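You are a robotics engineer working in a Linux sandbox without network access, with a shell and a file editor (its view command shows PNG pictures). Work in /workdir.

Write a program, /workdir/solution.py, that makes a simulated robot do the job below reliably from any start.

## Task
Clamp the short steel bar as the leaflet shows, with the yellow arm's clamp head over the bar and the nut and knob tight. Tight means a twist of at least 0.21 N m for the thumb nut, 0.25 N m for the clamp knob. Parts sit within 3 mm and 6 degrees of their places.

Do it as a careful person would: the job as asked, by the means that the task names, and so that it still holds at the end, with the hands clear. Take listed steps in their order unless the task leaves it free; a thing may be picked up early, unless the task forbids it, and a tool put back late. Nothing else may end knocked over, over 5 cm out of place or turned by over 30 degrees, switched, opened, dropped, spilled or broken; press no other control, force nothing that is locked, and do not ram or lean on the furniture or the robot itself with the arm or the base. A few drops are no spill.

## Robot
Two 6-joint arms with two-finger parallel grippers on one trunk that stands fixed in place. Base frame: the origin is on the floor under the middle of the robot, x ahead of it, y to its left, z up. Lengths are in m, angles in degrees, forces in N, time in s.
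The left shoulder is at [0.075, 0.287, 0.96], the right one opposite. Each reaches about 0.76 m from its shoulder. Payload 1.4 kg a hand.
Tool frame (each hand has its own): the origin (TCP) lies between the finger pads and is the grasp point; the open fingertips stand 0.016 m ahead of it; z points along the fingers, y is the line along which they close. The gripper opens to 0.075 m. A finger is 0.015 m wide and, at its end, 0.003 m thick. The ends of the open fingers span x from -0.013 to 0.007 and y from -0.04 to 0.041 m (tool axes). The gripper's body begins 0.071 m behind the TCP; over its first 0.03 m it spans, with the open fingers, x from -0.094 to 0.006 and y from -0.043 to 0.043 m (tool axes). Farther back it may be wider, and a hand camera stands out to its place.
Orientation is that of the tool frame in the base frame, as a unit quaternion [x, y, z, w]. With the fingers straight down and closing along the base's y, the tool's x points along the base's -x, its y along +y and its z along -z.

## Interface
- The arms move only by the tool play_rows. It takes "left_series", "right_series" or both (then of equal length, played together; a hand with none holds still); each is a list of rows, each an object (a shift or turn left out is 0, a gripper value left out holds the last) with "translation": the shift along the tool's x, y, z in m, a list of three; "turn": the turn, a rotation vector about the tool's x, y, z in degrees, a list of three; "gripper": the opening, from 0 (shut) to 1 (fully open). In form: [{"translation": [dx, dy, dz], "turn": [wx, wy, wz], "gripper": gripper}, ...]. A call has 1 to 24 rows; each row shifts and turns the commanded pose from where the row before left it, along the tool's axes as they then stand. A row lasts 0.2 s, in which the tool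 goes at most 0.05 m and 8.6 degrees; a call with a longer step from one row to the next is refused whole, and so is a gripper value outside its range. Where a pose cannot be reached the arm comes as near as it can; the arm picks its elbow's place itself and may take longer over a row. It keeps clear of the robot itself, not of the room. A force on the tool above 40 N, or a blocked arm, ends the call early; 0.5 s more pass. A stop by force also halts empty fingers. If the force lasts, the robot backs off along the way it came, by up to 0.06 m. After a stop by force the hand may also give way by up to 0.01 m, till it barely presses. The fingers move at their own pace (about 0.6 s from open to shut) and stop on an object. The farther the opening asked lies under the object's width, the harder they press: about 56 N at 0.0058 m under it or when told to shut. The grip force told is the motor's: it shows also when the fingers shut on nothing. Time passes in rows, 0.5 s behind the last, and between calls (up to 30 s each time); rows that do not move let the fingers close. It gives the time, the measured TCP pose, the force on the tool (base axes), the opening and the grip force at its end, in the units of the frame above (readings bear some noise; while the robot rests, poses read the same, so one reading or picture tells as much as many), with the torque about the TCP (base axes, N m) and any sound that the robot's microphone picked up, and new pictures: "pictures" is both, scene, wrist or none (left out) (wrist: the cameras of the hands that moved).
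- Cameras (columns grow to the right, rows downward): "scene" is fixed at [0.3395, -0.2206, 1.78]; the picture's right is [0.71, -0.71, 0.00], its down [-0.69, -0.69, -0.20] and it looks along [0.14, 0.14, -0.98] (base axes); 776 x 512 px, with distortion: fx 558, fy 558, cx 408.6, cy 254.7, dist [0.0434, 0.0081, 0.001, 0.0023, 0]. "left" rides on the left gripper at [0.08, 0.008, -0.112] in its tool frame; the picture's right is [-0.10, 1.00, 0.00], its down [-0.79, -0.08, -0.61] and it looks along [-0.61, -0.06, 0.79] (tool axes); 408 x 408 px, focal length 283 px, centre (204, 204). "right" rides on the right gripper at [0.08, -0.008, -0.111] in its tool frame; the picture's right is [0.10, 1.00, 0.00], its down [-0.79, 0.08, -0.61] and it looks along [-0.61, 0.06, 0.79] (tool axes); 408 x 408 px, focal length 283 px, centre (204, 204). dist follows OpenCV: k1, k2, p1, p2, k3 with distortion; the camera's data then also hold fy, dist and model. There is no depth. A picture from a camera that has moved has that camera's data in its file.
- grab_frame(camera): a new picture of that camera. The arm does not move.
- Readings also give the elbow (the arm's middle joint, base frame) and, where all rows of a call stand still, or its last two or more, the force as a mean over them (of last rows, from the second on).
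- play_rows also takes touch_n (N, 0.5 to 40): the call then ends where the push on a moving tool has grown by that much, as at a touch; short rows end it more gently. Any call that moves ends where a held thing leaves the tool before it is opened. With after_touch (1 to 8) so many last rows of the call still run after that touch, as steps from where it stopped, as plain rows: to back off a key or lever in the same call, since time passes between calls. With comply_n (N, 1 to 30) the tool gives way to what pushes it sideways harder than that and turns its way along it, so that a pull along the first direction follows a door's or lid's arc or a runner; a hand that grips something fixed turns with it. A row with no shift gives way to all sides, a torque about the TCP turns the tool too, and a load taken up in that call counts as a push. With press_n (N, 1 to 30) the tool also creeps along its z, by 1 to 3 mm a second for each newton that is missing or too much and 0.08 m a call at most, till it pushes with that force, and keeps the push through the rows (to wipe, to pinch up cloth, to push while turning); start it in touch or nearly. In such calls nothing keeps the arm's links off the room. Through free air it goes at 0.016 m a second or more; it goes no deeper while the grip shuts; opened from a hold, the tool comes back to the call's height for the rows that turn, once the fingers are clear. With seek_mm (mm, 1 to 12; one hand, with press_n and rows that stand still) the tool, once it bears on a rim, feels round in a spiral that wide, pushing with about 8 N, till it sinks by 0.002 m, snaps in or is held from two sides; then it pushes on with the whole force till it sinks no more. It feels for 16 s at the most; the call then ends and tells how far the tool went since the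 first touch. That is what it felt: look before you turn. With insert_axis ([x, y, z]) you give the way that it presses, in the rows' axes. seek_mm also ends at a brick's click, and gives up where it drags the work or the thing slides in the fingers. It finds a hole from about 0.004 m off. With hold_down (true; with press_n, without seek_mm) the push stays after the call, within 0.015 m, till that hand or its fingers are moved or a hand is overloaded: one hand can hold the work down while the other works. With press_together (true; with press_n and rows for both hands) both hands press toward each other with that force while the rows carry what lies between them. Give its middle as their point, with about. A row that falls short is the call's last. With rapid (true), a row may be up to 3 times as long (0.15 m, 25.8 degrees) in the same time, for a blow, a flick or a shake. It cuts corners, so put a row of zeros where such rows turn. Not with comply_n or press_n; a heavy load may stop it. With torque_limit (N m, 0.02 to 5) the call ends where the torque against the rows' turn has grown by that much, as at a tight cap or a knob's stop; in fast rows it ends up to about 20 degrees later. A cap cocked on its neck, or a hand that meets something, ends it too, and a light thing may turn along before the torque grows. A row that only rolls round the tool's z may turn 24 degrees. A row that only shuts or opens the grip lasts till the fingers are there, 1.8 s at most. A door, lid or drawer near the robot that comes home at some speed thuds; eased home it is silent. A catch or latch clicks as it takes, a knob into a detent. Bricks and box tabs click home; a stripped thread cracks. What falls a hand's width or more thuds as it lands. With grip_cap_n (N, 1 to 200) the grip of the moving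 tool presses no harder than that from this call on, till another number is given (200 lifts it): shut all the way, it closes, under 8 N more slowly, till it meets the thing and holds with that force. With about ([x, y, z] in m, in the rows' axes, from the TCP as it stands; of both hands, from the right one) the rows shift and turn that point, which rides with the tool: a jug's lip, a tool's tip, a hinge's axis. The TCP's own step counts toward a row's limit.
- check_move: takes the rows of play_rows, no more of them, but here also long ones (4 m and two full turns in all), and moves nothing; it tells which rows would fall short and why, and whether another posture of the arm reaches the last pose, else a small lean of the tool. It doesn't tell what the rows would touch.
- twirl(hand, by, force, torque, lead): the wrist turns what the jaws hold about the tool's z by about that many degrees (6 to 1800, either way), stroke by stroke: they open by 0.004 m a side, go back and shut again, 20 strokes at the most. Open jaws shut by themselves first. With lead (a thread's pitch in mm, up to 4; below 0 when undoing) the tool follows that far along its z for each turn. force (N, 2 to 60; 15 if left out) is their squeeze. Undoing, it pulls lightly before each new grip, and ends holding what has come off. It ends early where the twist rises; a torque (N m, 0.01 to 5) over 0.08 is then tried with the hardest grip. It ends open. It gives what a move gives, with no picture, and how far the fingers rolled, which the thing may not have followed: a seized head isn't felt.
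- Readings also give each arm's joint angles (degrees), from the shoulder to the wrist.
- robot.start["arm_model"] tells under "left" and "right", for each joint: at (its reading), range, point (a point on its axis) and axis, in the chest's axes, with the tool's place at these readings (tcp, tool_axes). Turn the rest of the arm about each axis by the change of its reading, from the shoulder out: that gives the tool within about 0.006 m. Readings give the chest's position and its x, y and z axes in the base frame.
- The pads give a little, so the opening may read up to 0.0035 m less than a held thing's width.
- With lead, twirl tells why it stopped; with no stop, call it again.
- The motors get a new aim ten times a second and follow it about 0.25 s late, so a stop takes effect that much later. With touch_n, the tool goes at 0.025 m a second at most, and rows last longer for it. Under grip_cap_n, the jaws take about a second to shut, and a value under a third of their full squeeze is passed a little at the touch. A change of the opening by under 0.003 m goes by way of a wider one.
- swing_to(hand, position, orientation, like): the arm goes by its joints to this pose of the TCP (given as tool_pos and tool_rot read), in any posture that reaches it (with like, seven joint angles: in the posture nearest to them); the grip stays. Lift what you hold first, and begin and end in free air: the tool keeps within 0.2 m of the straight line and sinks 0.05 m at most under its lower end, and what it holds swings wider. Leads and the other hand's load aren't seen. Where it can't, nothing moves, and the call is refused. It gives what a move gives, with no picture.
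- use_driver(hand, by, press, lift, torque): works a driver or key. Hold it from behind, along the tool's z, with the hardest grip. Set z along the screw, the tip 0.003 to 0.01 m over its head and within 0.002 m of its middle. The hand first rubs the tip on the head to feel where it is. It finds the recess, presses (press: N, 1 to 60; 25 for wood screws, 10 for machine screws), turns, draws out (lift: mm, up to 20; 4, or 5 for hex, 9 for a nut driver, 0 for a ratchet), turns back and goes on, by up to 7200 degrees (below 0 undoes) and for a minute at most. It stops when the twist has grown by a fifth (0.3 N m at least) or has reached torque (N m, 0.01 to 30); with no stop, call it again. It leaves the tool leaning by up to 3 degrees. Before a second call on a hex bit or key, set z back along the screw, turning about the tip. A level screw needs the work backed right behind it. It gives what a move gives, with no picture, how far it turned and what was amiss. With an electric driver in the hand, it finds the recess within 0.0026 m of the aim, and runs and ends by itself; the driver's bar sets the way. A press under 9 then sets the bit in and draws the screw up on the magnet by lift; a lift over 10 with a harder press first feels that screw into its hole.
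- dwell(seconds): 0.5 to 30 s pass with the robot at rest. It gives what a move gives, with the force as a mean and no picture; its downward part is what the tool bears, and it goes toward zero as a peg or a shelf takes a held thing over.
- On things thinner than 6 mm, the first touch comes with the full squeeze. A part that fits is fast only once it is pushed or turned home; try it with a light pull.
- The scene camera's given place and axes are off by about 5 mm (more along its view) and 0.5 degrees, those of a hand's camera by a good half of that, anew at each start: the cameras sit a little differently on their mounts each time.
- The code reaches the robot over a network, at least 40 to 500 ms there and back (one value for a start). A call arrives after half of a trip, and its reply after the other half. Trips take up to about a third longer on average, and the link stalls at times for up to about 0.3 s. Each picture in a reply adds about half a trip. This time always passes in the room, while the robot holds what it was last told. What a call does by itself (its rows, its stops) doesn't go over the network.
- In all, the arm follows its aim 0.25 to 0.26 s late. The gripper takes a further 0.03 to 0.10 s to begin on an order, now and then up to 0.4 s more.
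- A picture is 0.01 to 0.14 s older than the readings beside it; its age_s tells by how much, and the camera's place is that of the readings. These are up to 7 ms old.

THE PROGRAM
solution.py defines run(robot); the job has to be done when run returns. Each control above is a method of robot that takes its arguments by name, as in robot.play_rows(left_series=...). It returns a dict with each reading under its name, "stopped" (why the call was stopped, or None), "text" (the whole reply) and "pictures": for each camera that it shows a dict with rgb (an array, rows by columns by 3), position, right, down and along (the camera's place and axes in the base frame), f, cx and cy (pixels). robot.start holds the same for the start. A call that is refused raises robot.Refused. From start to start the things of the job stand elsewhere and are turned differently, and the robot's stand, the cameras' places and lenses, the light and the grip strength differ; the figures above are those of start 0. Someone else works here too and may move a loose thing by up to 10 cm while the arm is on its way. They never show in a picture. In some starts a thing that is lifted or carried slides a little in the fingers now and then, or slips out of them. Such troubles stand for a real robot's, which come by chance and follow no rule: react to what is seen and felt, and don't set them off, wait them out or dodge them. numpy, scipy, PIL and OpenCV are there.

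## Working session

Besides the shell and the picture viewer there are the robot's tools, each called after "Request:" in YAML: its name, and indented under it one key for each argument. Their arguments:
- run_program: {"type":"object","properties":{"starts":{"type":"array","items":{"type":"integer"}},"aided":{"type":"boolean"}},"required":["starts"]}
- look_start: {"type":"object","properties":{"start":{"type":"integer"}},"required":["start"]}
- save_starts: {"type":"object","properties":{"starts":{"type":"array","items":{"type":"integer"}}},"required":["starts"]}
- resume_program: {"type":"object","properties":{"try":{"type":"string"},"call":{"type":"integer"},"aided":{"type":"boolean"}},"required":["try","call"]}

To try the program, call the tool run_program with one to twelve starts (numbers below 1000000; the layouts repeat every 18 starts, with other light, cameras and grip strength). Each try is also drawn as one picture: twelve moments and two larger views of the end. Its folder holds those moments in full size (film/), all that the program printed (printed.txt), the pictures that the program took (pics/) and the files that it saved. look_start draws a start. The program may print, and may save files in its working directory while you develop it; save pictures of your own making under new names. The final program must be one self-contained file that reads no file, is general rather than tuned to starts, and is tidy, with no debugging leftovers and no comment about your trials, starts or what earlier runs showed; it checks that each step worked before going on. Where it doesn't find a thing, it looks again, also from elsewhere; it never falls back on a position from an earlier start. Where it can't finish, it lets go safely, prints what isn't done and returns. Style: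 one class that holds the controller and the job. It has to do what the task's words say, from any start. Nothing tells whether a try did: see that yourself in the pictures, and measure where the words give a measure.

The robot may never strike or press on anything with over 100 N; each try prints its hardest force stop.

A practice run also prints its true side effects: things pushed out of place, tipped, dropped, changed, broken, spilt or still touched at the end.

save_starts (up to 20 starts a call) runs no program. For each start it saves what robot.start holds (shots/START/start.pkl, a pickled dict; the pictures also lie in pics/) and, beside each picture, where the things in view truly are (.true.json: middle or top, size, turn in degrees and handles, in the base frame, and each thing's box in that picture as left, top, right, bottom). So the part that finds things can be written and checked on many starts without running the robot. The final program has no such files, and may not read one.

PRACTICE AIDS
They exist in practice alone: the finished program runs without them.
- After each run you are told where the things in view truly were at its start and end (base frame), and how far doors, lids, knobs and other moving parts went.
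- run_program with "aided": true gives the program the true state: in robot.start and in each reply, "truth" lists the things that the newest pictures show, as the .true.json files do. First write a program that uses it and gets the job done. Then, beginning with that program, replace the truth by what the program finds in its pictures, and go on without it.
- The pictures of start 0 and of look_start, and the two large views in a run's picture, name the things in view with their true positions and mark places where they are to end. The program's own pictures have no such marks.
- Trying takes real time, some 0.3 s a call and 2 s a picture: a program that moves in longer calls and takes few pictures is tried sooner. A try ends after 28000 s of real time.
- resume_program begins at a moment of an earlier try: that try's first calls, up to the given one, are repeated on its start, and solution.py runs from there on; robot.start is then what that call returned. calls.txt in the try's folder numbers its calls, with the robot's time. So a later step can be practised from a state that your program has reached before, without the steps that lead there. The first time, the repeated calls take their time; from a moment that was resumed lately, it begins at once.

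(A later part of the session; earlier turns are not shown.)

```bash
cd /workdir && cat src/e_job.py
```

```text
# ---------------------------------------------------------------- the controller and the job

BENCH_HEIGHT = 740
HOLDER_SEATS = {"index pin": 2, "ram": 0}
HOVER, LOW = 45, 18  # heights of a hand over its work
FIRST_STROKE = 80
# Where to try a close fit next: along the line of sight, which is the least certain, and across it.
HOPS = [(0, 0), (-1.4, 0), (1.4, 0), (0, 1), (0, -1), (-2.8, 0), (2.8, 0), (-1.4, -1), (1.4, 1), (-4.2, 0), (4.2, 0)]
TIGHT = 0.58  # N m as the wrist reads it, the friction of its own joints included
# What an arm's readings may be off by: joint zeros, sag, backlash, its base, its camera's mount, and the rest.
ARM_DOUBT = [[1.6] * 6, [0, 0.25, 0.25, 0.25, 0.15, 0], [0.06] + [0.04] * 5, [0.4] * 3 + [3] * 3,
             [0.25] * 3 + [2, 2, 3.2], [0.15] * 3 + [0.7] * 3]
BACKLASH = np.array([-0.14, -0.04, 0, -0.03, -0.07, -0.03])
EXACT = spread(0.02, 0.05)


class Trouble(Exception):
    """A step that did not work out."""


class Dropped(Trouble):
    """A part has left the fingers."""


class Stuck(Trouble):
    """A part that is still in the fingers does not go where it belongs."""


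class BarClamp:
    def __init__(self, robot):
        self.robot = robot
        self.fixture = shift(z=BENCH_HEIGHT)
        self.errors = np.zeros((13, 6))
        self.doubt = np.diag(np.ravel([[0.1, 0.1, 10, 60, 60, 15]] + 2 * ARM_DOUBT) ** 2 + 1e-8)
        self.hands = [self.new_hand("left", 1, 1), self.new_hand("right", -1, 7)]
        self.take(robot.start)
        self.frame = []
        self.carriage = None
        self.station = PARKED
        kinds = part_kinds()
        self.parts = [Record(name=name, kind=kinds[name], pose=None, last=None, seated=False, astray=False, phantoms=[])
                      for name in ["vee block", *kinds]]

    def new_hand(self, name, side, row):
        start = self.robot.start
        points = 1000 * (np.array(start["arm_model"][name]["point"]) + start["chest position"])
        shoulder, tool = shift(*points[0, :2], points[1, 2]), self.told_tool(start, name)
        angles = angles_for(inv(shoulder) @ tool)
        return Record(name=name, side=side, row=row, shoulder=shoulder, angles=angles, aim=angles, lash=np.zeros(6),
                      mount=inv(tool) @ view_of(start["pictures"][name]).told, view=None, held=None, parked=False,
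                      placed=False, shunned=[], push=np.zeros(6))

    def part(self, name):
        return next(p for p in self.parts if p.name == name)

    def other(self, hand):
        return self.hands[hand is self.hands[0]]

    # ------------------------------------------------------------ where the hands truly are

    @staticmethod
    def told_tool(reply, name):
        return pose(Rotation.from_quat(reply[name + "_tool_rot"]).as_matrix(), 1000 * np.array(reply[name + "_tool_pos"]))

    def take(self, reply):
        """Takes in a reply; what was learnt of an arm's passing error fades as the arm moves."""
        self.reply = reply
        for hand in self.hands:
            picture = reply["pictures"].get(hand.name)
            hand.view = picture and view_of(picture)
            tool = hand.view.told @ inv(hand.mount) if picture else self.told_tool(reply, hand.name)
            angles = angles_for(inv(hand.shoulder) @ tool)
            moved, hand.angles = angles - hand.angles, angles
            hand.lash = np.clip(hand.lash + moved / 0.15, -1, 1)
            hand.opening = 1000 * reply[hand.name + "_width"]
            keep, passing = np.exp(-norm(moved) / 30 - 0.03 * (norm(moved) > 0.2)), 6 * (hand.row + 5) + np.arange(6)
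            self.errors[hand.row + 5] *= keep
            self.doubt[passing] *= keep
            self.doubt[:, passing] *= keep
            self.doubt[passing, passing] += (1 - keep ** 2) * np.square(ARM_DOUBT[5])
        return reply

    def base(self):
        return inv(twisted(self.fixture, self.errors[0]))

    def shoulder(self, hand):
        return self.base() @ twisted(hand.shoulder, self.errors[hand.row + 3])

    def misreading(self, hand, angles):
        zeros, sag, lash = self.errors[hand.row:hand.row + 3]
        return zeros + sag * leverage(frames(angles), 2 * Z) + (lash + BACKLASH) * hand.lash

    def tool(self, hand, angles=None):
        """The true pose of a hand's tool in the fixture's frame."""
        angles = hand.angles if angles is None else angles
        return twisted(self.shoulder(hand) @ frames(angles + self.misreading(hand, angles))[-1], self.errors[hand.row + 5])

    def mount(self, hand):
        return twisted(hand.mount, self.errors[hand.row + 4])

    def camera(self, hand):
        return self.tool(hand) @ self.mount(hand)

    def angles(self, hand, tool):
        """The readings at which the tool truly has this pose."""
        true = angles_for(inv(self.shoulder(hand)) @ twisted(tool, -self.errors[hand.row + 5]))
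        return np.clip(true - self.misreading(hand, true), *RANGES.T)

    def sensitivity(self, hand, where):
        """How a body's pose, as the hand's camera sees it, changes with each of the errors."""
        back, chain, H = inv(where), frames(hand.angles), np.zeros((13, 6, 6))
        shoulder, tool, camera = (-adjoint(back @ T) for T in (self.shoulder(hand), self.tool(hand), self.camera(hand)))
        joints = tool @ jacobian(chain)
        H[0] = adjoint(back)
        H[hand.row:hand.row + 6] = joints, joints * leverage(chain, 2 * Z), joints * hand.lash, shoulder, camera, tool
        return np.hstack(H)

    def learn(self, hand, found, where, leeway=EXACT):
        """A Kalman step from a fitted body that is known to stand at `where`, give or take `leeway`."""
        before, hand.placed = self.errors.copy(), True
        for _ in range(2):
            H = self.sensitivity(hand, where)
            gain = self.doubt @ H.T @ found.info @ inv(np.eye(6) + (H @ self.doubt @ H.T + leeway) @ found.info)
            miss = twist_between(inv(self.camera(hand)) @ where, found.pose) + H @ (self.errors - before).ravel()
            self.errors = before + (gain @ miss).reshape(before.shape)
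        self.doubt = self.doubt - gain @ H @ self.doubt
        self.doubt = (self.doubt + self.doubt.T) / 2

    # ------------------------------------------------------------ seeing

    def bodies(self, but=None):
        """All that stands on the bench, as (solids, pose) pairs."""
        every = [(self.frame, np.eye(4))] + [(p.kind.solids, p.pose) for p in self.parts if p.pose is not None]
        every += [(CARRIAGE, self.carriage)] if self.carriage is not None else []
        return [(solids, T) for solids, T in every if but is None or solids is not but[0] or T is not but[1]]

    def own_bodies(self, hand, load=True):
        """The hand and its load, in its camera's axes."""
        own = [(finger_solids(hand.opening, "hand", 0.8) + PALM, inv(self.mount(hand)))]
        return own + ([(hand.held.part.kind.solids, hand.held.seen)] if hand.held and load else [])

    def surroundings(self, hand, but=None, load=True):
        back, bodies = inv(self.camera(hand)), self.bodies(but) + [(TRUNK, self.base())]
        return [(solids, back @ T) for solids, T in bodies] + self.own_bodies(hand, load)

    def view(self, hand):
        if hand.view is None:
            self.take({**self.reply, "pictures": self.robot.grab_frame(camera=hand.name)["pictures"]})
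        return hand.view

    def masks(self, hand):
        view = self.view(hand)
        if not hasattr(view, "masks"):
            hidden = silhouette(view, self.own_bodies(hand), 3)
            view.masks = {name: mask & ~hidden for name, mask in colour_masks(view).items()} | {"any": ~hidden}
        return view.masks

    def sight(self, hand, solids, where, leeway, search=0, instead=None):
        """Fits a body that stands near `where` to the hand's picture."""
        view, H, camera = self.view(hand), self.sensitivity(hand, where), self.camera(hand)
        others = self.surroundings(hand, instead or (solids, where))
        return fit(view, solids, inv(camera) @ where, H @ self.doubt @ H.T + leeway, others, camera[2, :3], search)

    def sight_fingers(self, hand):
        """Learns how the camera sits on its mount from where the fingers show."""
        rows = 6 * (hand.row + 4) + np.arange(6)
        mount = self.mount(hand)
        H = -adjoint(mount) @ np.eye(self.errors.size)[rows]
        doubt = H @ self.doubt @ H.T + spread(0.2, 0.7)
        shield = [([box((-100, 14), (-90, 90), (-105, -52), "hand", 200)], inv(mount))]
        found = fit(self.view(hand), finger_solids(hand.opening, "finger"), inv(mount), doubt, shield,
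                    self.camera(hand)[2, :3], 3)
        if found and found.share > 0.15:
            gain = self.doubt @ H.T @ found.info @ inv(np.eye(6) + doubt @ found.info)
            self.errors += (gain @ twist_between(inv(mount), found.pose)).reshape(-1, 6)
            self.doubt = self.doubt - gain @ H @ self.doubt

    def sight_fixture(self, hand):
        """Puts the hand's place right by the fixture, if enough of that is in view."""
        where = np.eye(4)
        for search in (0, 5):
            view, H, camera = self.view(hand), self.sensitivity(hand, where), self.camera(hand)
            found = fit(view, self.frame, inv(camera), H @ self.doubt @ H.T + spread(0.1, 0.5),
                        self.surroundings(hand)[1:], camera[2, :3], search)
            if found is None or found.edge.weight.sum() < 50:
                return False
            if found.share > (0.33 if search else 0.45) and found.matched > 30:
                self.learn(hand, found, where)
                return True
        return False

    def find_fixture(self):
        solids = FIXTURE + carriage_solids(PARKED)
        for hand in self.hands:
            self.sight_fingers(hand)
        turns = [(hand, None) for hand in self.hands] + [(hand, swing * hand.side) for swing in (-30, 5, -55, 35)
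                                                         for hand in self.hands]
        for hand, swing in turns:
            if swing is not None:
                self.travel(hand, self.tool(hand, np.array([swing, 5, 62, 93, 0, 0])), opening=75)
            view, camera = self.view(hand), self.camera(hand)
            score, guess = guess_fixture(view, self.masks(hand), camera)
            found = score > 12 and fit(view, solids, inv(camera) @ guess, spread(3, (10, 10, 14), shift(-60, 60, 70)),
                                       self.own_bodies(hand), camera[2, :3], 6)
            if found and found.share > 0.42 and found.matched > 120:
                where = camera @ found.pose
                self.fixture = self.fixture @ pose(Z * heading(where[:3, 0]), (*where[:2, 3], 0))
                self.frame = solids
                return self.learn(hand, found, np.eye(4))
        raise Trouble("the fixture was not found")

    def loosely(self, part, where):
        """Whether a part may lie askew, as one that has fallen among the plate's ribs and screws."""
        return part.astray and self.floor(carry(where, part.kind.middle)) > 0

    def leeway(self, part, where, turn, move):
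        """How far a part that lies on a level face may be off."""
        spin = 0.01 if part.kind.round and abs(where[2, 2]) > 0.9 else turn
        tilt, rise = (7, 2.5) if self.loosely(part, where) else (0.3, 0.3)
        return spread((tilt, tilt, spin), (move, move, rise), pose(where[:3, :3].T, part.kind.middle))

    def levelled(self, hand, part, where, found):
        """The pose `where`, slid and turned on its level to where a fit has found the part."""
        seen, middle = self.camera(hand) @ found.pose, part.kind.middle
        result = pose(Z * heading((seen @ inv(where))[:3, 0])) @ where
        result[:2, 3] += (carry(seen, middle) - carry(result, middle))[:2]
        return seen if self.loosely(part, where) else result

    def coverage(self, hand, part, seen):
        """Which pixels a part should fill, and the share of them that show its colour."""
        view, masks = self.view(hand), self.masks(hand)
        rows, columns = np.nonzero(silhouette(view, [(part.kind.coloured, seen)]))
        pick = slice(None, None, 1 + len(rows) // 300)
        rays = rays_through(view, np.c_[columns, rows][pick])
        clear = cast([(part.kind.solids, seen)], rays)[0] < cast(self.surroundings(hand, (part.kind.solids, part.pose)), rays)[0]
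        clear &= masks["any"][rows, columns][pick]
        return Record(rows=rows, columns=columns, clear=clear.mean() if len(rows) else 0,
                      share=masks[part.kind.colour][rows, columns][pick][clear].mean() if clear.any() else 0)

    def try_pose(self, hand, part, where, turn, move, search):
        """Fits a part near a pose; gives the fit if both its edges and its colour agree."""
        found = self.sight(hand, part.kind.solids, where, self.leeway(part, where, turn, move), search,
                           (part.kind.solids, part.pose))
        if found is None or found.share < 0.28 * part.kind.contrast or found.matched < 5:
            return None
        found.cover, found.where = self.coverage(hand, part, found.pose), self.levelled(hand, part, where, found)
        found.evidence = max(found.merit, 1) * found.share * found.cover.share
        return found if found.cover.share > (0.1 if part.name == "ram" else 0.55) and found.cover.clear > 0.25 else None

    def accept(self, hand, part, found):
        self.learn(hand, found, found.where, self.leeway(part, found.where, 20, 20))
        part.pose = self.levelled(hand, part, found.where, found)

    def track(self, hand, part, move=4):
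        """Looks whether a part is still where it was, and puts its place right."""
        found = self.try_pose(hand, part, part.pose, 4, move, 3)
        if found:
            self.accept(hand, part, found)
        return bool(found)

    @staticmethod
    def lose(part, where):
        part.pose, part.last = None, where[:3, 3] * (1, 1, 0)

    def over_holder(self, point):
        holder = self.part("holder")
        return holder.pose is not None and room(np.array([[*point[:2], 5]]), [(holder.kind.solids, holder.pose)])[0] < 0

    def floor(self, point):
        """The height of the level face under a point."""
        if self.part("end stop").seated and abs(point[0]) < 14 and -126 < point[1] < -62:
            return STOP_TOP
        if self.over_holder(point):
            return HOLDER_TOP
        return PLATE_TOP if -190 < point[0] < 90 and abs(point[1]) < 135 else 0

    def seats(self, part):
        """The hollows and raised faces that a steel part is likely to be in or on, each with how far off it may be."""
        holder, seats = self.part("holder").pose, []
        if part.name in HOLDER_SEATS and holder is not None:
            for x in (-30, 30):
                seat = holder @ shift(x, 0, HOLDER_SEATS[part.name])
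                if not any(p is not part and p.pose is not None and norm(p.pose[:2, 3] - seat[:2, 3]) < 10 for p in self.parts):
< truncated lines 284-891 >
...ER_TOP - held.home[2, 3]])
        else:
            self.set_down(hand, held.home)
        self.release(hand)

    def sits(self, hand, part, goal):
        """Whether the hand's picture shows a part at its goal."""
        middle, part.pose = pose(at=part.kind.middle), goal
        found = self.sight(hand, part.kind.solids, goal, spread(3, 2, middle), 3)
        if found is None or found.share < 0.28 * part.kind.contrast:
            return False
        off = twist_between(goal @ middle, self.camera(hand) @ found.pose @ middle)
        return norm(off[:3]) < 4 and norm(off[3:]) < 2.6 and self.coverage(hand, part, found.pose).share > 0.5

    def confirm(self, hand, part, goal):
        """Looks whether a part that has been let go lies at its goal; if that doesn't show, again from elsewhere."""
        for distance in (200, 240):
            if self.sits(hand, part, goal):
                return True
            part.pose = None
            self.look_at(carry(goal, part.kind.middle), distance, [hand], skip=(distance - 200) // 8, scan=False)
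        return self.sits(hand, part, goal)

    def release(self, hand):
        """Eases the arm, opens the fingers and lifts them clear."""
        held, hand.held = hand.held, None
        held.part.pose = self.camera(hand) @ held.seen
        self.let_go(hand, held.grip.width + 18)

    def let_go(self, hand, opening):
        self.play(hand, [hand.angles])
        self.jaws(hand, opening)
        self.withdraw(hand, picture=True)
        self.sight_fixture(hand)

    def reach(self, hand, tool, opening):
        """Brings the open fingers down round a thing that is fast on the fixture."""
        self.travel(hand, shift(z=HOVER) @ tool, opening)
        self.sight_fixture(hand)
        self.slide(hand, shift(z=30) @ tool)
        self.settle(hand, shift(z=28) @ tool, 2.5, 3)
        self.sight_fixture(hand)
        if not self.settle(hand, shift(z=28) @ tool, 4, 6):
            raise Trouble("a hand does not get to where it has to work")
        self.slide(hand, shift(z=2) @ tool, picture=True)

    def gauge(self, hand, solids, where, axis):
        """The pose of a thing that can only have moved along one axis; as it was, if the thing is not made out."""
        self.sight_fixture(hand)
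        leeway = spread((0.3, 0.3, 0.01), 0.4 + 1.6 * axis)
        found = self.sight(hand, solids, where, leeway, 3)
        if not found or found.share < 0.25:
            return where
        self.learn(hand, found, where, leeway)
        return pose(at=axis * (self.camera(hand) @ found.pose - where)[:3, 3]) @ where

    # ------------------------------------------------------------ screwing

    def swung(self, hand, tool):
        """How far the hand has turned clockwise from a pose."""
        return wrapped(-heading((self.tool(hand) @ inv(tool))[:3, 0]) - 90) + 90

    def swing(self, hand, axis, tool, angle, **options):
        """Turns the hand about the upright axis of a pose, till it stands so many degrees clockwise from `tool`."""
        now = self.swung(hand, tool)
        angles = np.linspace(now, angle, 2 + int(abs(angle - now) / 10))[1:]
        return self.glide(hand, [self.angles(hand, about(axis, a) @ tool) for a in angles], 30, **options)

    def start_thread(self, hand, goal):
        """Sets the held nut or knob on the top of its thread and turns it till a light pull no longer lifts it."""
        self.bring(hand, shift(z=30) @ goal)
        for aim in self.hops(hand, goal):
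            self.poise(hand, shift(z=4) @ aim)
            self.scrub(hand, aim, 0.5, 7, 1.5)
            tool = self.holding(hand, shift(z=self.height(hand, aim)) @ aim)
            self.swing(hand, aim, tool, FIRST_STROKE, force=-1.5 * Z)
            before = hand.angles
            self.slide(hand, shift(z=8) @ self.tool(hand), 3, force=1.5 * Z, picture=True)
            self.observe(hand)
            if self.height(hand, goal) < 3.5:
                return self.play(hand, [before] * 2)
            self.swing(hand, aim, shift(z=8) @ tool, 0)
        raise Stuck(f"the {hand.held.part.name} does not take on its thread")

    def stroke_plan(self, part, sweeps, care):
        """The hand, its grip and the angle that suit best for turning a part on its thread.

        `care` weighs the torque that the friction of the arm's own joints takes up."""
        options = []
        for hand in self.hands:
            angles = angles_for(inv(self.shoulder(hand)) @ part.pose @ part.kind.tools)
            drag = np.abs(angles - np.roll(angles, 1, 1)) @ (FRICTION / SOFTNESS) / 10
            work = self.grasps(hand, part, part.pose, 20, (0, -8)) + care * drag
            coming = self.grasps(hand, part, part.pose, 20, (HOVER,))
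            for sweep in sweeps:
                costs = self.swept(work, sweep) + 0.3 * coming + 300 / sweep + hand.parked
                best = np.unravel_index(costs.argmin(), costs.shape)
                options.append(Record(cost=costs[best], hand=hand, sweep=sweep, tool=part.kind.tools[best],
                                      opening=part.kind.grips[best[0]].width + 20))
        stroke = min(options, key=lambda o: o.cost)
        if stroke.cost == np.inf:
            raise Trouble(f"no hand can turn the {part.name}")
        return stroke

    def run_down(self, part, stroke, seat):
        """One light stroke; True if the part has met its seat."""
        self.jaws(stroke.hand, 0, squeeze=15)
        free = self.swing(stroke.hand, part.pose, part.pose @ stroke.tool, stroke.sweep, force=-0.5 * Z, torque_limit=0.2)
        return not free and part.pose[2, 3] < seat + 2.5

    def cinch(self, part, stroke, seat):
        """One hard stroke, twisting more and more; True once the wrist has twice felt the full torque on the seat."""
        hand, felt = stroke.hand, 0
        self.jaws(hand, 0)
        tool = self.tool(hand)
        for torque in np.minimum(np.arange(0.5, 3, 0.1), 1.15):
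            angle = self.swung(hand, tool)
            aim = self.lead(hand, self.angles(hand, about(part.pose, angle) @ tool), torque=-torque * Z)
            if angle > stroke.sweep or not self.play(hand, [aim] * 3):
                break
            arm = self.fixture[:3, :3] @ (self.tool(hand) - part.pose)[:3, 3] / 1000
            twist = self.reply[hand.name + "_moment"][2] + np.cross(arm, self.reply[hand.name + "_wrist_force"])[2]
            felt = felt + 1 if twist > TIGHT else 0
            if felt == 2 or twist > 1.5 * TIGHT:
                return part.pose[2, 3] < seat + 2.5
        return False

    def turn_till(self, done, part, stroke, seat, most):
        """Takes a fresh grip for stroke after stroke, of so many degrees in all, till one of them does it."""
        hand = stroke.hand
        self.reach(hand, part.pose @ stroke.tool, stroke.opening)
        for _ in range(most // stroke.sweep):
            part.pose = self.gauge(hand, part.kind.solids, part.pose, Z)
            self.settle(hand, part.pose @ stroke.tool, 2, 1.5, 3)
            if done(part, stroke, seat):
                return self.let_go(hand, stroke.opening)
            self.play(hand, [hand.angles])
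            self.jaws(hand, stroke.opening)
            self.swing(hand, part.pose, part.pose @ stroke.tool, 0, picture=True)
        raise Trouble(f"the {part.name} does not get tight")

    # ------------------------------------------------------------ the job

    def move_part(self, part, move, put, drop):
        """Makes one planned move; True if the part then sits at its goal."""
        hand = move.hand
        if not self.pick(part, move):
            return False
        try:
            (put if move.direct else self.set_down)(hand, move.target)
            self.release(hand)
        except Stuck:
            self.put_back(hand)
            return False
        except Dropped:
            if not move.direct or norm((part.last - move.target[:3, 3])[:2]) > 20:
                raise
        if move.direct and self.confirm(hand, part, shift(z=-drop) @ move.target):
            return True
        part.pose, part.astray = move.rest, True
        if move.direct or norm(twist_between(move.rest, move.target)[:3]) > 7 or not self.track(hand, part):
            self.lose(part, move.rest)
        return False

    def install(self, part, goal, put, drop=0, sweep=0):
        """Fetches a part and puts it at its goal, or lets it drop the last bit.

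        Begins again where the part is lost, dropped or badly seated."""
        goal = shift(z=drop) @ goal
        for hand in self.hands:
            hand.shunned = []
        for _ in range(20):
            self.search(part)
            move = self.plan(part, goal, sweep, 22) or self.plan(part, goal, sweep, 15)
            if move is None:
                self.rake(part)
                continue
            try:
                part.seated = self.move_part(part, move, put, drop)
            except Dropped:
                self.scan(move.hand)
            if part.seated:
                return
        raise Trouble(f"the {part.name} is not in its place")

    def fit_in(self, part, goal, mouths, drop=0):
        self.install(part, goal, partial(self.insert, mouths=np.array(mouths) - drop, short=drop), drop)

    def screw_on(self, part, top, seat):
        """Starts a part on its thread, runs it down to its seat and tightens it."""
        self.install(part, top, self.start_thread, sweep=FIRST_STROKE)
        self.turn_till(self.run_down, part, self.stroke_plan(part, (40, 60, 90, 120, 150, 160), 0.5), seat, 4000)
        self.turn_till(self.cinch, part, self.stroke_plan(part, (30,), 15), seat, 800)

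    def drag_arm(self, hand, tool):
        """Moves the gripped arm along the bridge to its station, with as much force as its friction asks for."""
        push = 4 * np.sign(-self.carriage[0, 3])
        for _ in range(20):
            way, before = -self.carriage[0, 3], self.tool(hand)
            if abs(way) < 0.4:
                return
            if abs(way) > 25:
                self.slide(hand, shift(-3 * np.sign(way)) @ tool, 8, force=push * X)
            else:
                self.coax(hand, shift(np.clip(way, -5, 5)) @ before, push * X)
            self.carriage = shift((self.tool(hand) - before)[0, 3]) @ self.carriage
            self.carriage = self.gauge(hand, CARRIAGE, self.carriage, X)
            left = -self.carriage[0, 3]
            if left * way < 0:
                push *= -0.7
            elif abs(way - left) < 0.4 * min(abs(way), 5):
                push = np.clip(push + np.sign(left) * (0.5 + 0.15 * min(abs(left), 5)), -15, 15)

    def slide_arm(self):
        """Takes the yellow arm by its beam and slides it between the white marks."""
        tools = np.array([grip(HANDLE, closing, lean, 23).tool for closing in (0, 180) for lean in LEANS])
        for _ in range(4):
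            self.frame, costs = FIXTURE, 0
            for x in (0, self.station / 2, self.station):
                self.carriage = shift(x)
                costs += np.array([self.costs(hand, shift(x) @ tools, 45, HANDLE + x * X, rises=(0, HOVER))
                                   for hand in self.hands])
            side, best = np.unravel_index(costs.argmin(), costs.shape)
            hand = self.hands[side]
            self.reach(hand, self.carriage @ tools[best], 45)
            self.carriage = self.gauge(hand, CARRIAGE, self.carriage, X)
            self.settle(hand, self.carriage @ tools[best], 1.5, 2)
            self.jaws(hand, 0)
            self.drag_arm(hand, tools[best])
            self.let_go(hand, 45)
            self.station, self.carriage = self.gauge(hand, CARRIAGE, self.carriage, X)[0, 3], None
            self.frame = FIXTURE + carriage_solids(self.station)
            if abs(self.station) < 1:
                return
        raise Trouble("the clamp arm is not between its marks")

    def survey(self):
        """Finds the fixture, and lets each hand learn its own place by it."""
        self.find_fixture()
        for hand in self.hands:
            if hand.view is not None:
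                self.scan(hand)
        for hand in reversed(self.hands):
            for skip in (0, 4, 8):
                self.look_at(np.array([-50 - 90 * hand.side, 0, 30]), 340, [hand], skip)
                if hand.placed:
                    break

    def gather(self):
        """Finds the small parts, and draws out those that no hand can grip, while the fixture is still bare."""
        for part in map(self.part, ("thumb nut", "clamp knob")):
            with suppress(Trouble):
                for _ in range(4):
                    self.search(part)
                    if min(self.grasps(hand, part, part.pose, 15).min() for hand in self.hands) < np.inf:
                        break
                    self.rake(part)

    def steps(self):
        """The leaflet's steps in their order, each with what it is to bring about."""
        far, near, stop, nut, bar, pin, ram, knob, *_ = self.parts
        return [("fixture found", self.survey),
                ("parts within reach", self.gather),
                ("far vee block in its pocket", lambda: self.fit_in(far, shift(0, 38, PLATE_TOP), [4.5])),
                ("near vee block in its pocket", lambda: self.fit_in(near, shift(0, -38, PLATE_TOP), [4.5])),
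                ("end stop on its stud and dowel", lambda: self.fit_in(stop, shift(0, -94, PLATE_TOP), [35, 14])),
                ("thumb nut tight", lambda: self.screw_on(nut, shift(0, STUD, 45.4), 38.3)),
                ("bar in the vees at the stop", lambda: self.install(bar, shift(0, -2, VEES), self.lay_bar)),
                ("clamp arm between its marks", self.slide_arm),
                ("index pin in", lambda: self.fit_in(pin, shift(self.station, PIN_HOLE, 86.2), [30, 17.8])),
                ("ram in the clamp head", lambda: self.fit_in(ram, shift(self.station, 0, 55.4), [61.4], drop=7)),
                ("clamp knob tight", lambda: self.screw_on(knob, shift(self.station, 0, 113.6), 106.3))]

    def stand_clear(self):
        """Sets down what a hand still holds, lets go and takes both hands out of the way."""
        for hand in sorted(self.hands, key=lambda h: h.parked):
            with suppress(Trouble, self.robot.Refused):
                if hand.held:
                    self.put_back(hand)
            with suppress(Trouble, self.robot.Refused):
                if not hand.parked:
                    hand.held = None
                    self.let_go(hand, min(hand.opening + 15, 75))
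                    self.park(hand)

    def work(self):
        steps = self.steps()
        try:
            while steps:
                steps[0][1]()
                steps.pop(0)
        except (Trouble, self.robot.Refused) as trouble:
            print(f"Stopped: {trouble}. Not done: {'; '.join(name for name, _ in steps)}.")
        else:
            print("The bar is clamped.")
        finally:
            self.stand_clear()


def run(robot):
    BarClamp(robot).work()
```

```bash
cd /workdir && sed -n 284,590p src/e_job.py
```

```text
                    seats += [(seat, 1.5)] + [(holder @ shift(x, 0, HOLDER_TOP), 5)] * part.astray
        if part.name == "steel bar" and part.astray:
            seats += [(shift(0, y, VEES), 5) for y in (0, 18)]
        return seats

    @staticmethod
    def on_bench(part, point):
        """Whether a point is on this job's bench, away from what looks like the part: paper, floor, other jobs' parts."""
        x, y, colour = *point[:2], part.kind.colour
        left = -720 if part.astray and colour not in ("dark", "brass") else -560
        front, back = (-170, 155) if colour == "steel" else (-190, 300)
        return (left < x < 460 and front < y < (140 if -190 < x < 90 else back)
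                and all(norm((point - phantom)[:2]) > 20 for phantom in part.phantoms))

    def patches(self, hand, part):
        """The patches of a part's colour and size on the bench, as (mask, place) pairs, and the pixels that count."""
        view, masks, camera, kind = self.view(hand), self.masks(hand), self.camera(hand), part.kind
        known = self.surroundings(hand, (kind.solids, part.pose))
        seen = masks["any"] & ~silhouette(view, [([s for s in solids if s.colour in (kind.colour, "red", "yellow")], T)
                                                 for solids, T in known], 2)
        mask = masks[kind.colour] & seen
        if kind.colour == "steel":
            mask &= masks["bright"] | ~silhouette(view, known[:1], 4)
        mask = cv2.morphologyEx(mask.astype(np.uint8), cv2.MORPH_OPEN, np.ones((3, 3)))
        _, labels, stats, centres = cv2.connectedComponentsWithStats(mask)
        sides, patches = np.sort(kind.size), []
        for label in 1 + np.argsort(-stats[1:, 4])[:12]:
            for level in (0, PLATE_TOP, HOLDER_TOP, STOP_TOP) if part.astray else (0,):
                point = on_level(view, camera, centres[label:label + 1], level + sides[0] / 2)[0]
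                area = stats[label, 4] * (carry(inv(camera), point)[2] / view.f) ** 2
                if (0.3 * sides[0] * sides[1] < area < 2.2 * sides[1] * sides[2]
                        and self.floor(point) == level and self.on_bench(part, point)):
                    patches.append((labels == label, point))
        return patches, seen

    def spot(self, hand, part):
        """Searches the hand's picture for a part, in its seats and by patches of its colour; gives the fits, best first."""
        fits = [self.try_pose(hand, part, seat, 1, move, 3 * (move > 2)) for seat, move in self.seats(part)]
        if part.astray or part.name not in HOLDER_SEATS:
            patches, seen = self.patches(hand, part)
            guesses = [guess for patch, point in patches for guess in self.guesses(hand, part, patch, seen, point)]
            for overlap, where in sorted(guesses, key=lambda g: -g[0])[:12 if part.astray else 3]:
                if part.astray and part.kind.colour == "steel" and overlap > 0.15:
                    fits.append(self.try_pose(hand, part, where, 8, 10, 3))
                elif overlap > 0.4:
                    found = self.try_pose(hand, part, where, 12, 4, 0)
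                    if found and found.share / part.kind.contrast + found.cover.share + overlap > 1.7:
                        found.evidence *= overlap
                        fits.append(found)
        least = 0.02 * part.kind.size.max() * part.astray
        return sorted((f for f in fits if f and f.evidence > least), key=lambda f: -f.evidence)

    def guesses(self, hand, part, patch, seen, point):
        """The likeliest ways for a part to lie near a point, each with how well it then covers a patch of the picture."""
        view, camera, kind = self.view(hand), self.camera(hand), part.kind
        centre, guesses = np.argwhere(patch).mean(0)[::-1], []
        rests = [shift(z=CRADLE)] * (part.name == "steel bar" and self.floor(point) == 0) + kind.rests
        for rest in rests if part.astray else rests[:1]:
            poses, overlaps = list(restings(kind, [rest], np.r_[point[:2], self.floor(point)], 15)), []
            for where in poses:
                shape = silhouette(view, [(kind.coloured, inv(camera) @ where)]) & seen
                if shape.any():
                    moments = cv2.moments(shape.view(np.uint8))
                    ends = np.array([centre, (moments["m10"] / moments["m00"], moments["m01"] / moments["m00"])])
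                    where[:3, 3] += np.subtract(*on_level(view, camera, ends, point[2]))
                    shape = silhouette(view, [(kind.coloured, inv(camera) @ where)]) & seen
                overlaps.append((shape & patch).sum() / (shape | patch).sum())
            peaks = overlaps >= np.maximum(np.roll(overlaps, 1), np.roll(overlaps, -1))
            guesses += [(overlaps[i], poses[i]) for i in np.flatnonzero(peaks)]
        return guesses

    def scan(self, hand):
        """Looks over the whole picture: the fixture, loose parts that have been moved, and those still missing."""
        if not self.sight_fixture(hand) and not hand.placed:
            return
        for part in self.parts:
            if part.pose is not None and not part.seated:
                cover = self.coverage(hand, part, inv(self.camera(hand)) @ part.pose)
                if (cover.clear > 0.6 and len(cover.rows) > 150 and cover.share < 0.35 and part.name != "ram"
                        and not self.track(hand, part, 8)):
                    self.lose(part, part.pose)
        held = [h.held.part for h in self.hands if h.held]
        for part in sorted(self.parts, key=lambda p: p.name != "holder"):
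            fits = part.pose is None and not any(part is p for p in held) and self.spot(hand, part)
            if fits:
                self.accept(hand, part, fits[0])

    def look_at(self, point, distance, hands=None, skip=0, scan=True, bearing=None):
        """Brings a camera to where it sees a point, clear of the fingers, and scans the picture; gives that hand.

        It looks from above, or slantwise along a bearing."""
        ray, options = pose(Y * -18)[:3, 2], []
        for hand in hands or self.hands:
            slants = lattice(heading(point - self.shoulder(hand)[:3, 3]) + np.arange(-60, 61, 20), range(-20, 60, 10))
            tools = np.array([pose(Z * yaw, point) @ pose(Y * (180 - lean)) @ pose(at=-distance * ray - hand.mount[:3, 3])
                              for yaw, lean in slants])
            costs = self.costs(hand, tools, 75, point, margin=25) + 0.5 * hand.parked
            if bearing is not None:
                costs += (wrapped(slants - (bearing, 30)) ** 2).sum(1) / 15 ** 2
            options += [(cost, hand, tool) for cost, tool in zip(costs, tools) if cost < np.inf]
        if options:
            _, hand, tool = sorted(options, key=lambda o: o[0])[min(skip, len(options) - 1)]
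            self.travel(hand, tool, opening=75)
            self.scan(hand) if scan else self.sight_fixture(hand)
            return hand

    def identify(self, part):
        """Looks at a part that has fallen from three sides, and settles which way up it lies, or that it was none."""
        middle, views = carry(part.pose, part.kind.middle), []
        for turn in (-60, 0, 60):
            hand = self.look_at(middle, 200, scan=False, bearing=heading(middle - self.base()[:3, 3]) + turn)
            fits = filter(None, self.spot(hand, part) or [self.try_pose(hand, part, part.pose, 4, 5, 3)]) if hand else []
            views.append([f for f in fits if norm(carry(f.where, part.kind.middle) - middle) < 40])

        def votes(found):
            alike = [[f for f in fits if np.einsum("ij,nij->n", f.where[:3, :3], (found.where @ part.kind.turns)[:, :3, :3]).max() > 2.6]
                     for fits in views]
            return sum(same[0].evidence ** 3 / fits[0].evidence ** 2 for same, fits in zip(alike, views) if same), found.evidence

        if any(f.evidence > (part.kind.size.max() / 50) ** 2 for f in sum(views, [])):
            part.pose, part.last = max(sum(views, []), key=votes).where, None
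        else:
            part.pose = None
            part.phantoms.append(middle)

    def search(self, part):
        """Looks round the bench till a part is found, first where it was seen last."""
        places = [np.array([x, y, 0]) for y in (0, -110, 120) for x in (-310, 200, -60)]
        if part.last is not None:
            places = [part.last] + sorted(places, key=lambda p: norm(p - part.last))
        for distance, skip in ((300, 0), (340, 3), (250, 8)):
            for place in places + [np.array([x, 0, 0]) for x in (-520, 360)] * part.astray:
                if part.pose is None:
                    self.look_at(place, distance, skip=skip)
                if part.pose is not None and part.astray and part.last is not None:
                    self.identify(part)
                if part.pose is not None:
                    return
            part.astray, part.phantoms = True, []
        raise Trouble(f"the {part.name} was not found")

    # ------------------------------------------------------------ planning

    def obstacles(self, hand, but=None):
        other = self.other(hand)
        return [(BENCH, np.eye(4))] + self.bodies(but) + [(TRUNK, self.base())] + [(HAND, self.tool(other))] * other.parked

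    def gaps(self, hand, tools, opening, but=None, load=None):
        """For each tool pose, how much room the hand and its load have."""
        balls = hand_balls(opening)
        if load is not None:
            balls = np.vstack([balls, np.c_[load, np.zeros(len(load))]])
        wrists = self.shoulder(hand) @ frames(angles_for(inv(self.shoulder(hand)) @ tools))[4]
        points = np.concatenate([carry(tools, balls[:, :3]), carry(wrists, MOTOR[:, :3])], 1)
        balls = np.vstack([balls, MOTOR])
        gaps = room(points, self.obstacles(hand, but)) - balls[:, 3]
        if but is not None:
            gaps = np.minimum(gaps, np.where(balls[:, 3] > 20, room(points, [but]) - balls[:, 3], 60))
        behind = (145 + 0.5 * points[..., 2] - points[..., 1]) * 0.9 - balls[:, 3]
        behind = np.where((points[..., 2] < 300) & (np.abs(points[..., 0] + 120) < 360), behind, 60)
        return gaps.min(1), behind.min(1)

    def outward(self, point):
        """The shift that takes what lies at a point of the bench out from under the robot's trunk."""
        base = self.base()
        return base[:3, 0] * np.clip(BEAM + 42 - carry(inv(base), point)[0], 0, 50)

    def above(self, point, rise=HOVER):
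        """The shift from a point of the bench to where the way up is free, or straight up to some lower height."""
        return shift(*self.outward(point) * (rise == HOVER) + rise * Z)

    def costs(self, hand, tools, opening, target, but=None, rises=(0,), margin=0):
        """How awkward each tool pose is for work on a target; infinite where it is out of reach or has no room."""
        costs = 4 * (1 + tools[:, 2, 2]) + 3 * tools[:, 2, 1] ** 2
        if HOVER in rises and self.outward(target).any():
            rises = {*rises, LOW}
        for rise in rises:
            raised = self.above(target, rise) @ tools
            angles = angles_for(inv(self.shoulder(hand)) @ raised) - self.errors[hand.row]
            slack = np.minimum(angles - RANGES[:, 0] - (0, 0, 14, 0, 0, 0), RANGES[:, 1] - angles)
            strain = (np.exp(-np.maximum(slack, 0) / (5, 5, 16, 4, 10, 10)) * (2, 2, 4, 1, 2, 1.5)).sum(1)
            costs += np.where(slack.min(1) > 0, (strain + 0.3 * (angles[:, 5] / 90) ** 2) / len(rises), np.inf)
            able = np.flatnonzero(costs < np.inf)
            if len(able):
                gaps, behind = self.gaps(hand, raised[able], opening, but)
                costs[able] += np.where(gaps > margin / 2 - 0.5, np.exp(-(gaps - margin) / 2.5) * 1.5, np.inf)
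                costs[able] += np.where(behind > 4 * margin - 120, np.maximum(15 + margin - behind, 0) / 10, np.inf)
                body = off_body(hand.shoulder @ frames(angles[able])[-1], opening)
                costs[able] += np.where(body > 4, 6 * np.exp((3 - body) / 5), np.inf)
                sight = np.linspace(target, carry(raised[able], hand.mount[None, :3, 3])[:, 0], 12)
                costs[able] += np.clip(3 - room(sight, [(TRUNK, self.base())]).min(0) / 5, 0, 6)
        for shunned in hand.shunned:
            apart = (tools - shunned)[:, :3] / (0.5, 0.5, 0.5, 40)
            costs += 6 * np.exp(-(apart ** 2).sum((1, 2)))
        return costs

    def grasps(self, hand, part, where, slack, rises=(0, HOVER)):
        """The cost of each way of holding a part that lies at `where`, for each of the part's turns."""
        kind, tools = part.kind, where @ part.kind.tools
        widths, costs = np.array([[g.width] for g in kind.grips]), np.full(tools.shape[:2], np.inf)
        for width in np.unique(widths):
            level = (widths == width) & (tools[..., 2, 2] < -0.2) & (np.abs(tools[..., 2, 1]) < 0.3)
            costs[level] = self.costs(hand, tools[level], min(width + slack, 75), carry(where, kind.middle),
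                                      (kind.solids, part.pose), rises)
        return costs

    @staticmethod
    def swept(costs, sweep):
        """The mean of costs over a clockwise stroke from each turn on."""
        return np.mean([np.roll(costs, k, 1) for k in range(1 + sweep // 10)], 0)

    def fits_at(self, part, where, margin):
        """Whether a part would lie clear of all else there."""
        others = self.bodies((part.kind.solids, part.pose))
        return room(carry(shift(z=margin + 1) @ where, part.kind.corners), others).min() > margin

    def plan(self, part, goal, sweep, slack):
        """The next move of a part: straight to its goal, or to a place where a better grip can be taken; or None."""
        kind = part.kind
        here = np.array([self.grasps(hand, part, part.pose, slack) for hand in self.hands])
        there = 1.5 * np.array([self.swept(self.grasps(hand, part, goal, 10), sweep) for hand in self.hands])
        onward, toll = there.min(2), 25 if kind.colour in ("steel", "cherry") and not part.astray else 3
        if here.min() < np.inf and (here.min(2) + onward).min() > onward.min() + toll + 2:
            perches = self.perches(part, toll)
            for _ in range(3):
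                for perch in perches:
                    perch.later = (perch.taking.min(2) + onward).min()
                onward = np.min([onward] + [perch.leaving.min(0) + perch.later for perch in perches], 0)
        costs = here.min(2) + onward
        best = np.unravel_index(costs.argmin(), costs.shape)
        if costs[best] == np.inf:
            return None
        move = Record(cost=costs[best], hand=self.hands[best[0]], grip=kind.grips[best[1]], slack=slack,
                      turn=kind.turns[here[best].argmin()], direct=there[best].min() <= onward[best])
        if move.direct:
            move.target = move.rest = goal @ kind.turns[there[best].argmin()]
        else:
            perch = min(perches, key=lambda p: p.leaving.min(0)[best] + p.later)
            like = perch.likes[perch.leaving[:, best[0], best[1]].argmin(), best[1]]
            move.rest = perch.where @ kind.turns[perch.taking[best[0], like].argmin()]
            tilted = move.rest @ kind.grips[like].tool @ inv(move.grip.tool)
            move.target = shift(z=np.subtract(*(carry(T, kind.corners)[:, 2].min() for T in (move.rest, tilted)))) @ tilted
        return move

    def perches(self, part, toll):
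        """Free places to set a part down on its way, with what it costs to take it there and to leave it there.

        It may be let go a little askew, by a hand that leans like one of its neighbouring grips."""
        kind, perches = part.kind, []
        index, skews = np.arange(len(kind.grips)), np.arange(-3, 4)[:, None]
        likes = index - index % len(LEANS) + (index + skews) % len(LEANS)
        for x, y in STAGING:
            for where in restings(kind, kind.rests if part.astray else kind.rests[:1], np.array([x, y, self.floor((x, y))]), 30):
                if self.fits_at(part, where, 12):
                    taking = np.array([self.grasps(hand, part, where, 22) for hand in self.hands])
                    corners = carry(where, kind.corners) - (0, 0, self.floor((x, y)))
                    height = corners[:, 2].max() / np.ptp(corners[corners[:, 2] < 1], axis=0).max()
                    leaving = 0.5 * taking.min(2)[:, likes].swapaxes(0, 1) + (0.2 * height * skews ** 2)[..., None]
                    perches.append(Record(where=where, taking=taking, likes=likes, leaving=leaving + toll + 0.3 * height ** 2))
        return perches

    # ------------------------------------------------------------ moving

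    def play(self, hand, path, opening=None, picture=False, **options):
        """Sends the arm's aim through a list of joint angles, one to a row."""
        poses = frames([hand.aim, *path])[-1]
        rows = [row for A, B in zip(poses, poses[1:]) for row in rows_between(A, B)] + [{}] * picture
        if opening is not None:
            rows[0]["gripper"] = float(np.clip(opening / 75, 0, 1))
        hand.aim, hand.parked = path[-1], False
        for i in range(0, len(rows), 24):
            self.take(self.robot.play_rows(**{hand.name + "_series": rows[i:i + 24]}, **options,
                                           pictures="wrist" if picture and i + 24 >= len(rows) else "none"))
            if self.reply["stopped"] or "out of reach" in self.reply["text"]:
                self.anchor(hand)
                self.check_grip(hand)
                return False
        return True

    def check_grip(self, hand, seen=True):
        held = hand.held
        if held and (not seen or abs(hand.opening - held.grip.width + 1.5) > 4):
            self.lose(held.part, self.load(hand))
            hand.held, held.part.astray = None, True
            self.jaws(hand, 75)
            raise Dropped(f"the {held.part.name} slipped out of the fingers")

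    def anchor(self, hand):
        """Sets the arm's aim to where the arm is, after a call that has left the aim unknown."""
        T = hand.shoulder @ frames(hand.angles)[-1]
        hand.aim = hand.angles
        with suppress(self.robot.Refused):
            self.take(self.robot.swing_to(hand=hand.name, position=(T[:3, 3] / 1000).tolist(),
                                          orientation=Rotation.from_matrix(T[:3, :3]).as_quat().tolist()))

    def lead(self, hand, angles, force=0 * Z, torque=0 * Z):
        """The aim at which the soft arm, in this posture, carries its load and pushes with a force and a torque."""
        weight, back = hand.held.part.kind.weight if hand.held else 0, self.shoulder(hand)[:3, :3].T
        return angles + SOFTNESS * leverage(frames(angles), back @ (force + weight * Z), back @ torque)

    def glide(self, hand, stops, pace, force=0 * Z, **options):
        """Moves through joint angles at so many mm a row at the most, easing in and out."""
        path = [hand.angles]
        for stop in stops:
            path += list(np.linspace(path[-1], stop, 2 + int(np.abs(stop - path[-1]).max() / 3))[1:])
        poses = frames(path)[-1]
        steps = np.array([twist_between(A, B) for A, B in zip(poses, poses[1:])])
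```

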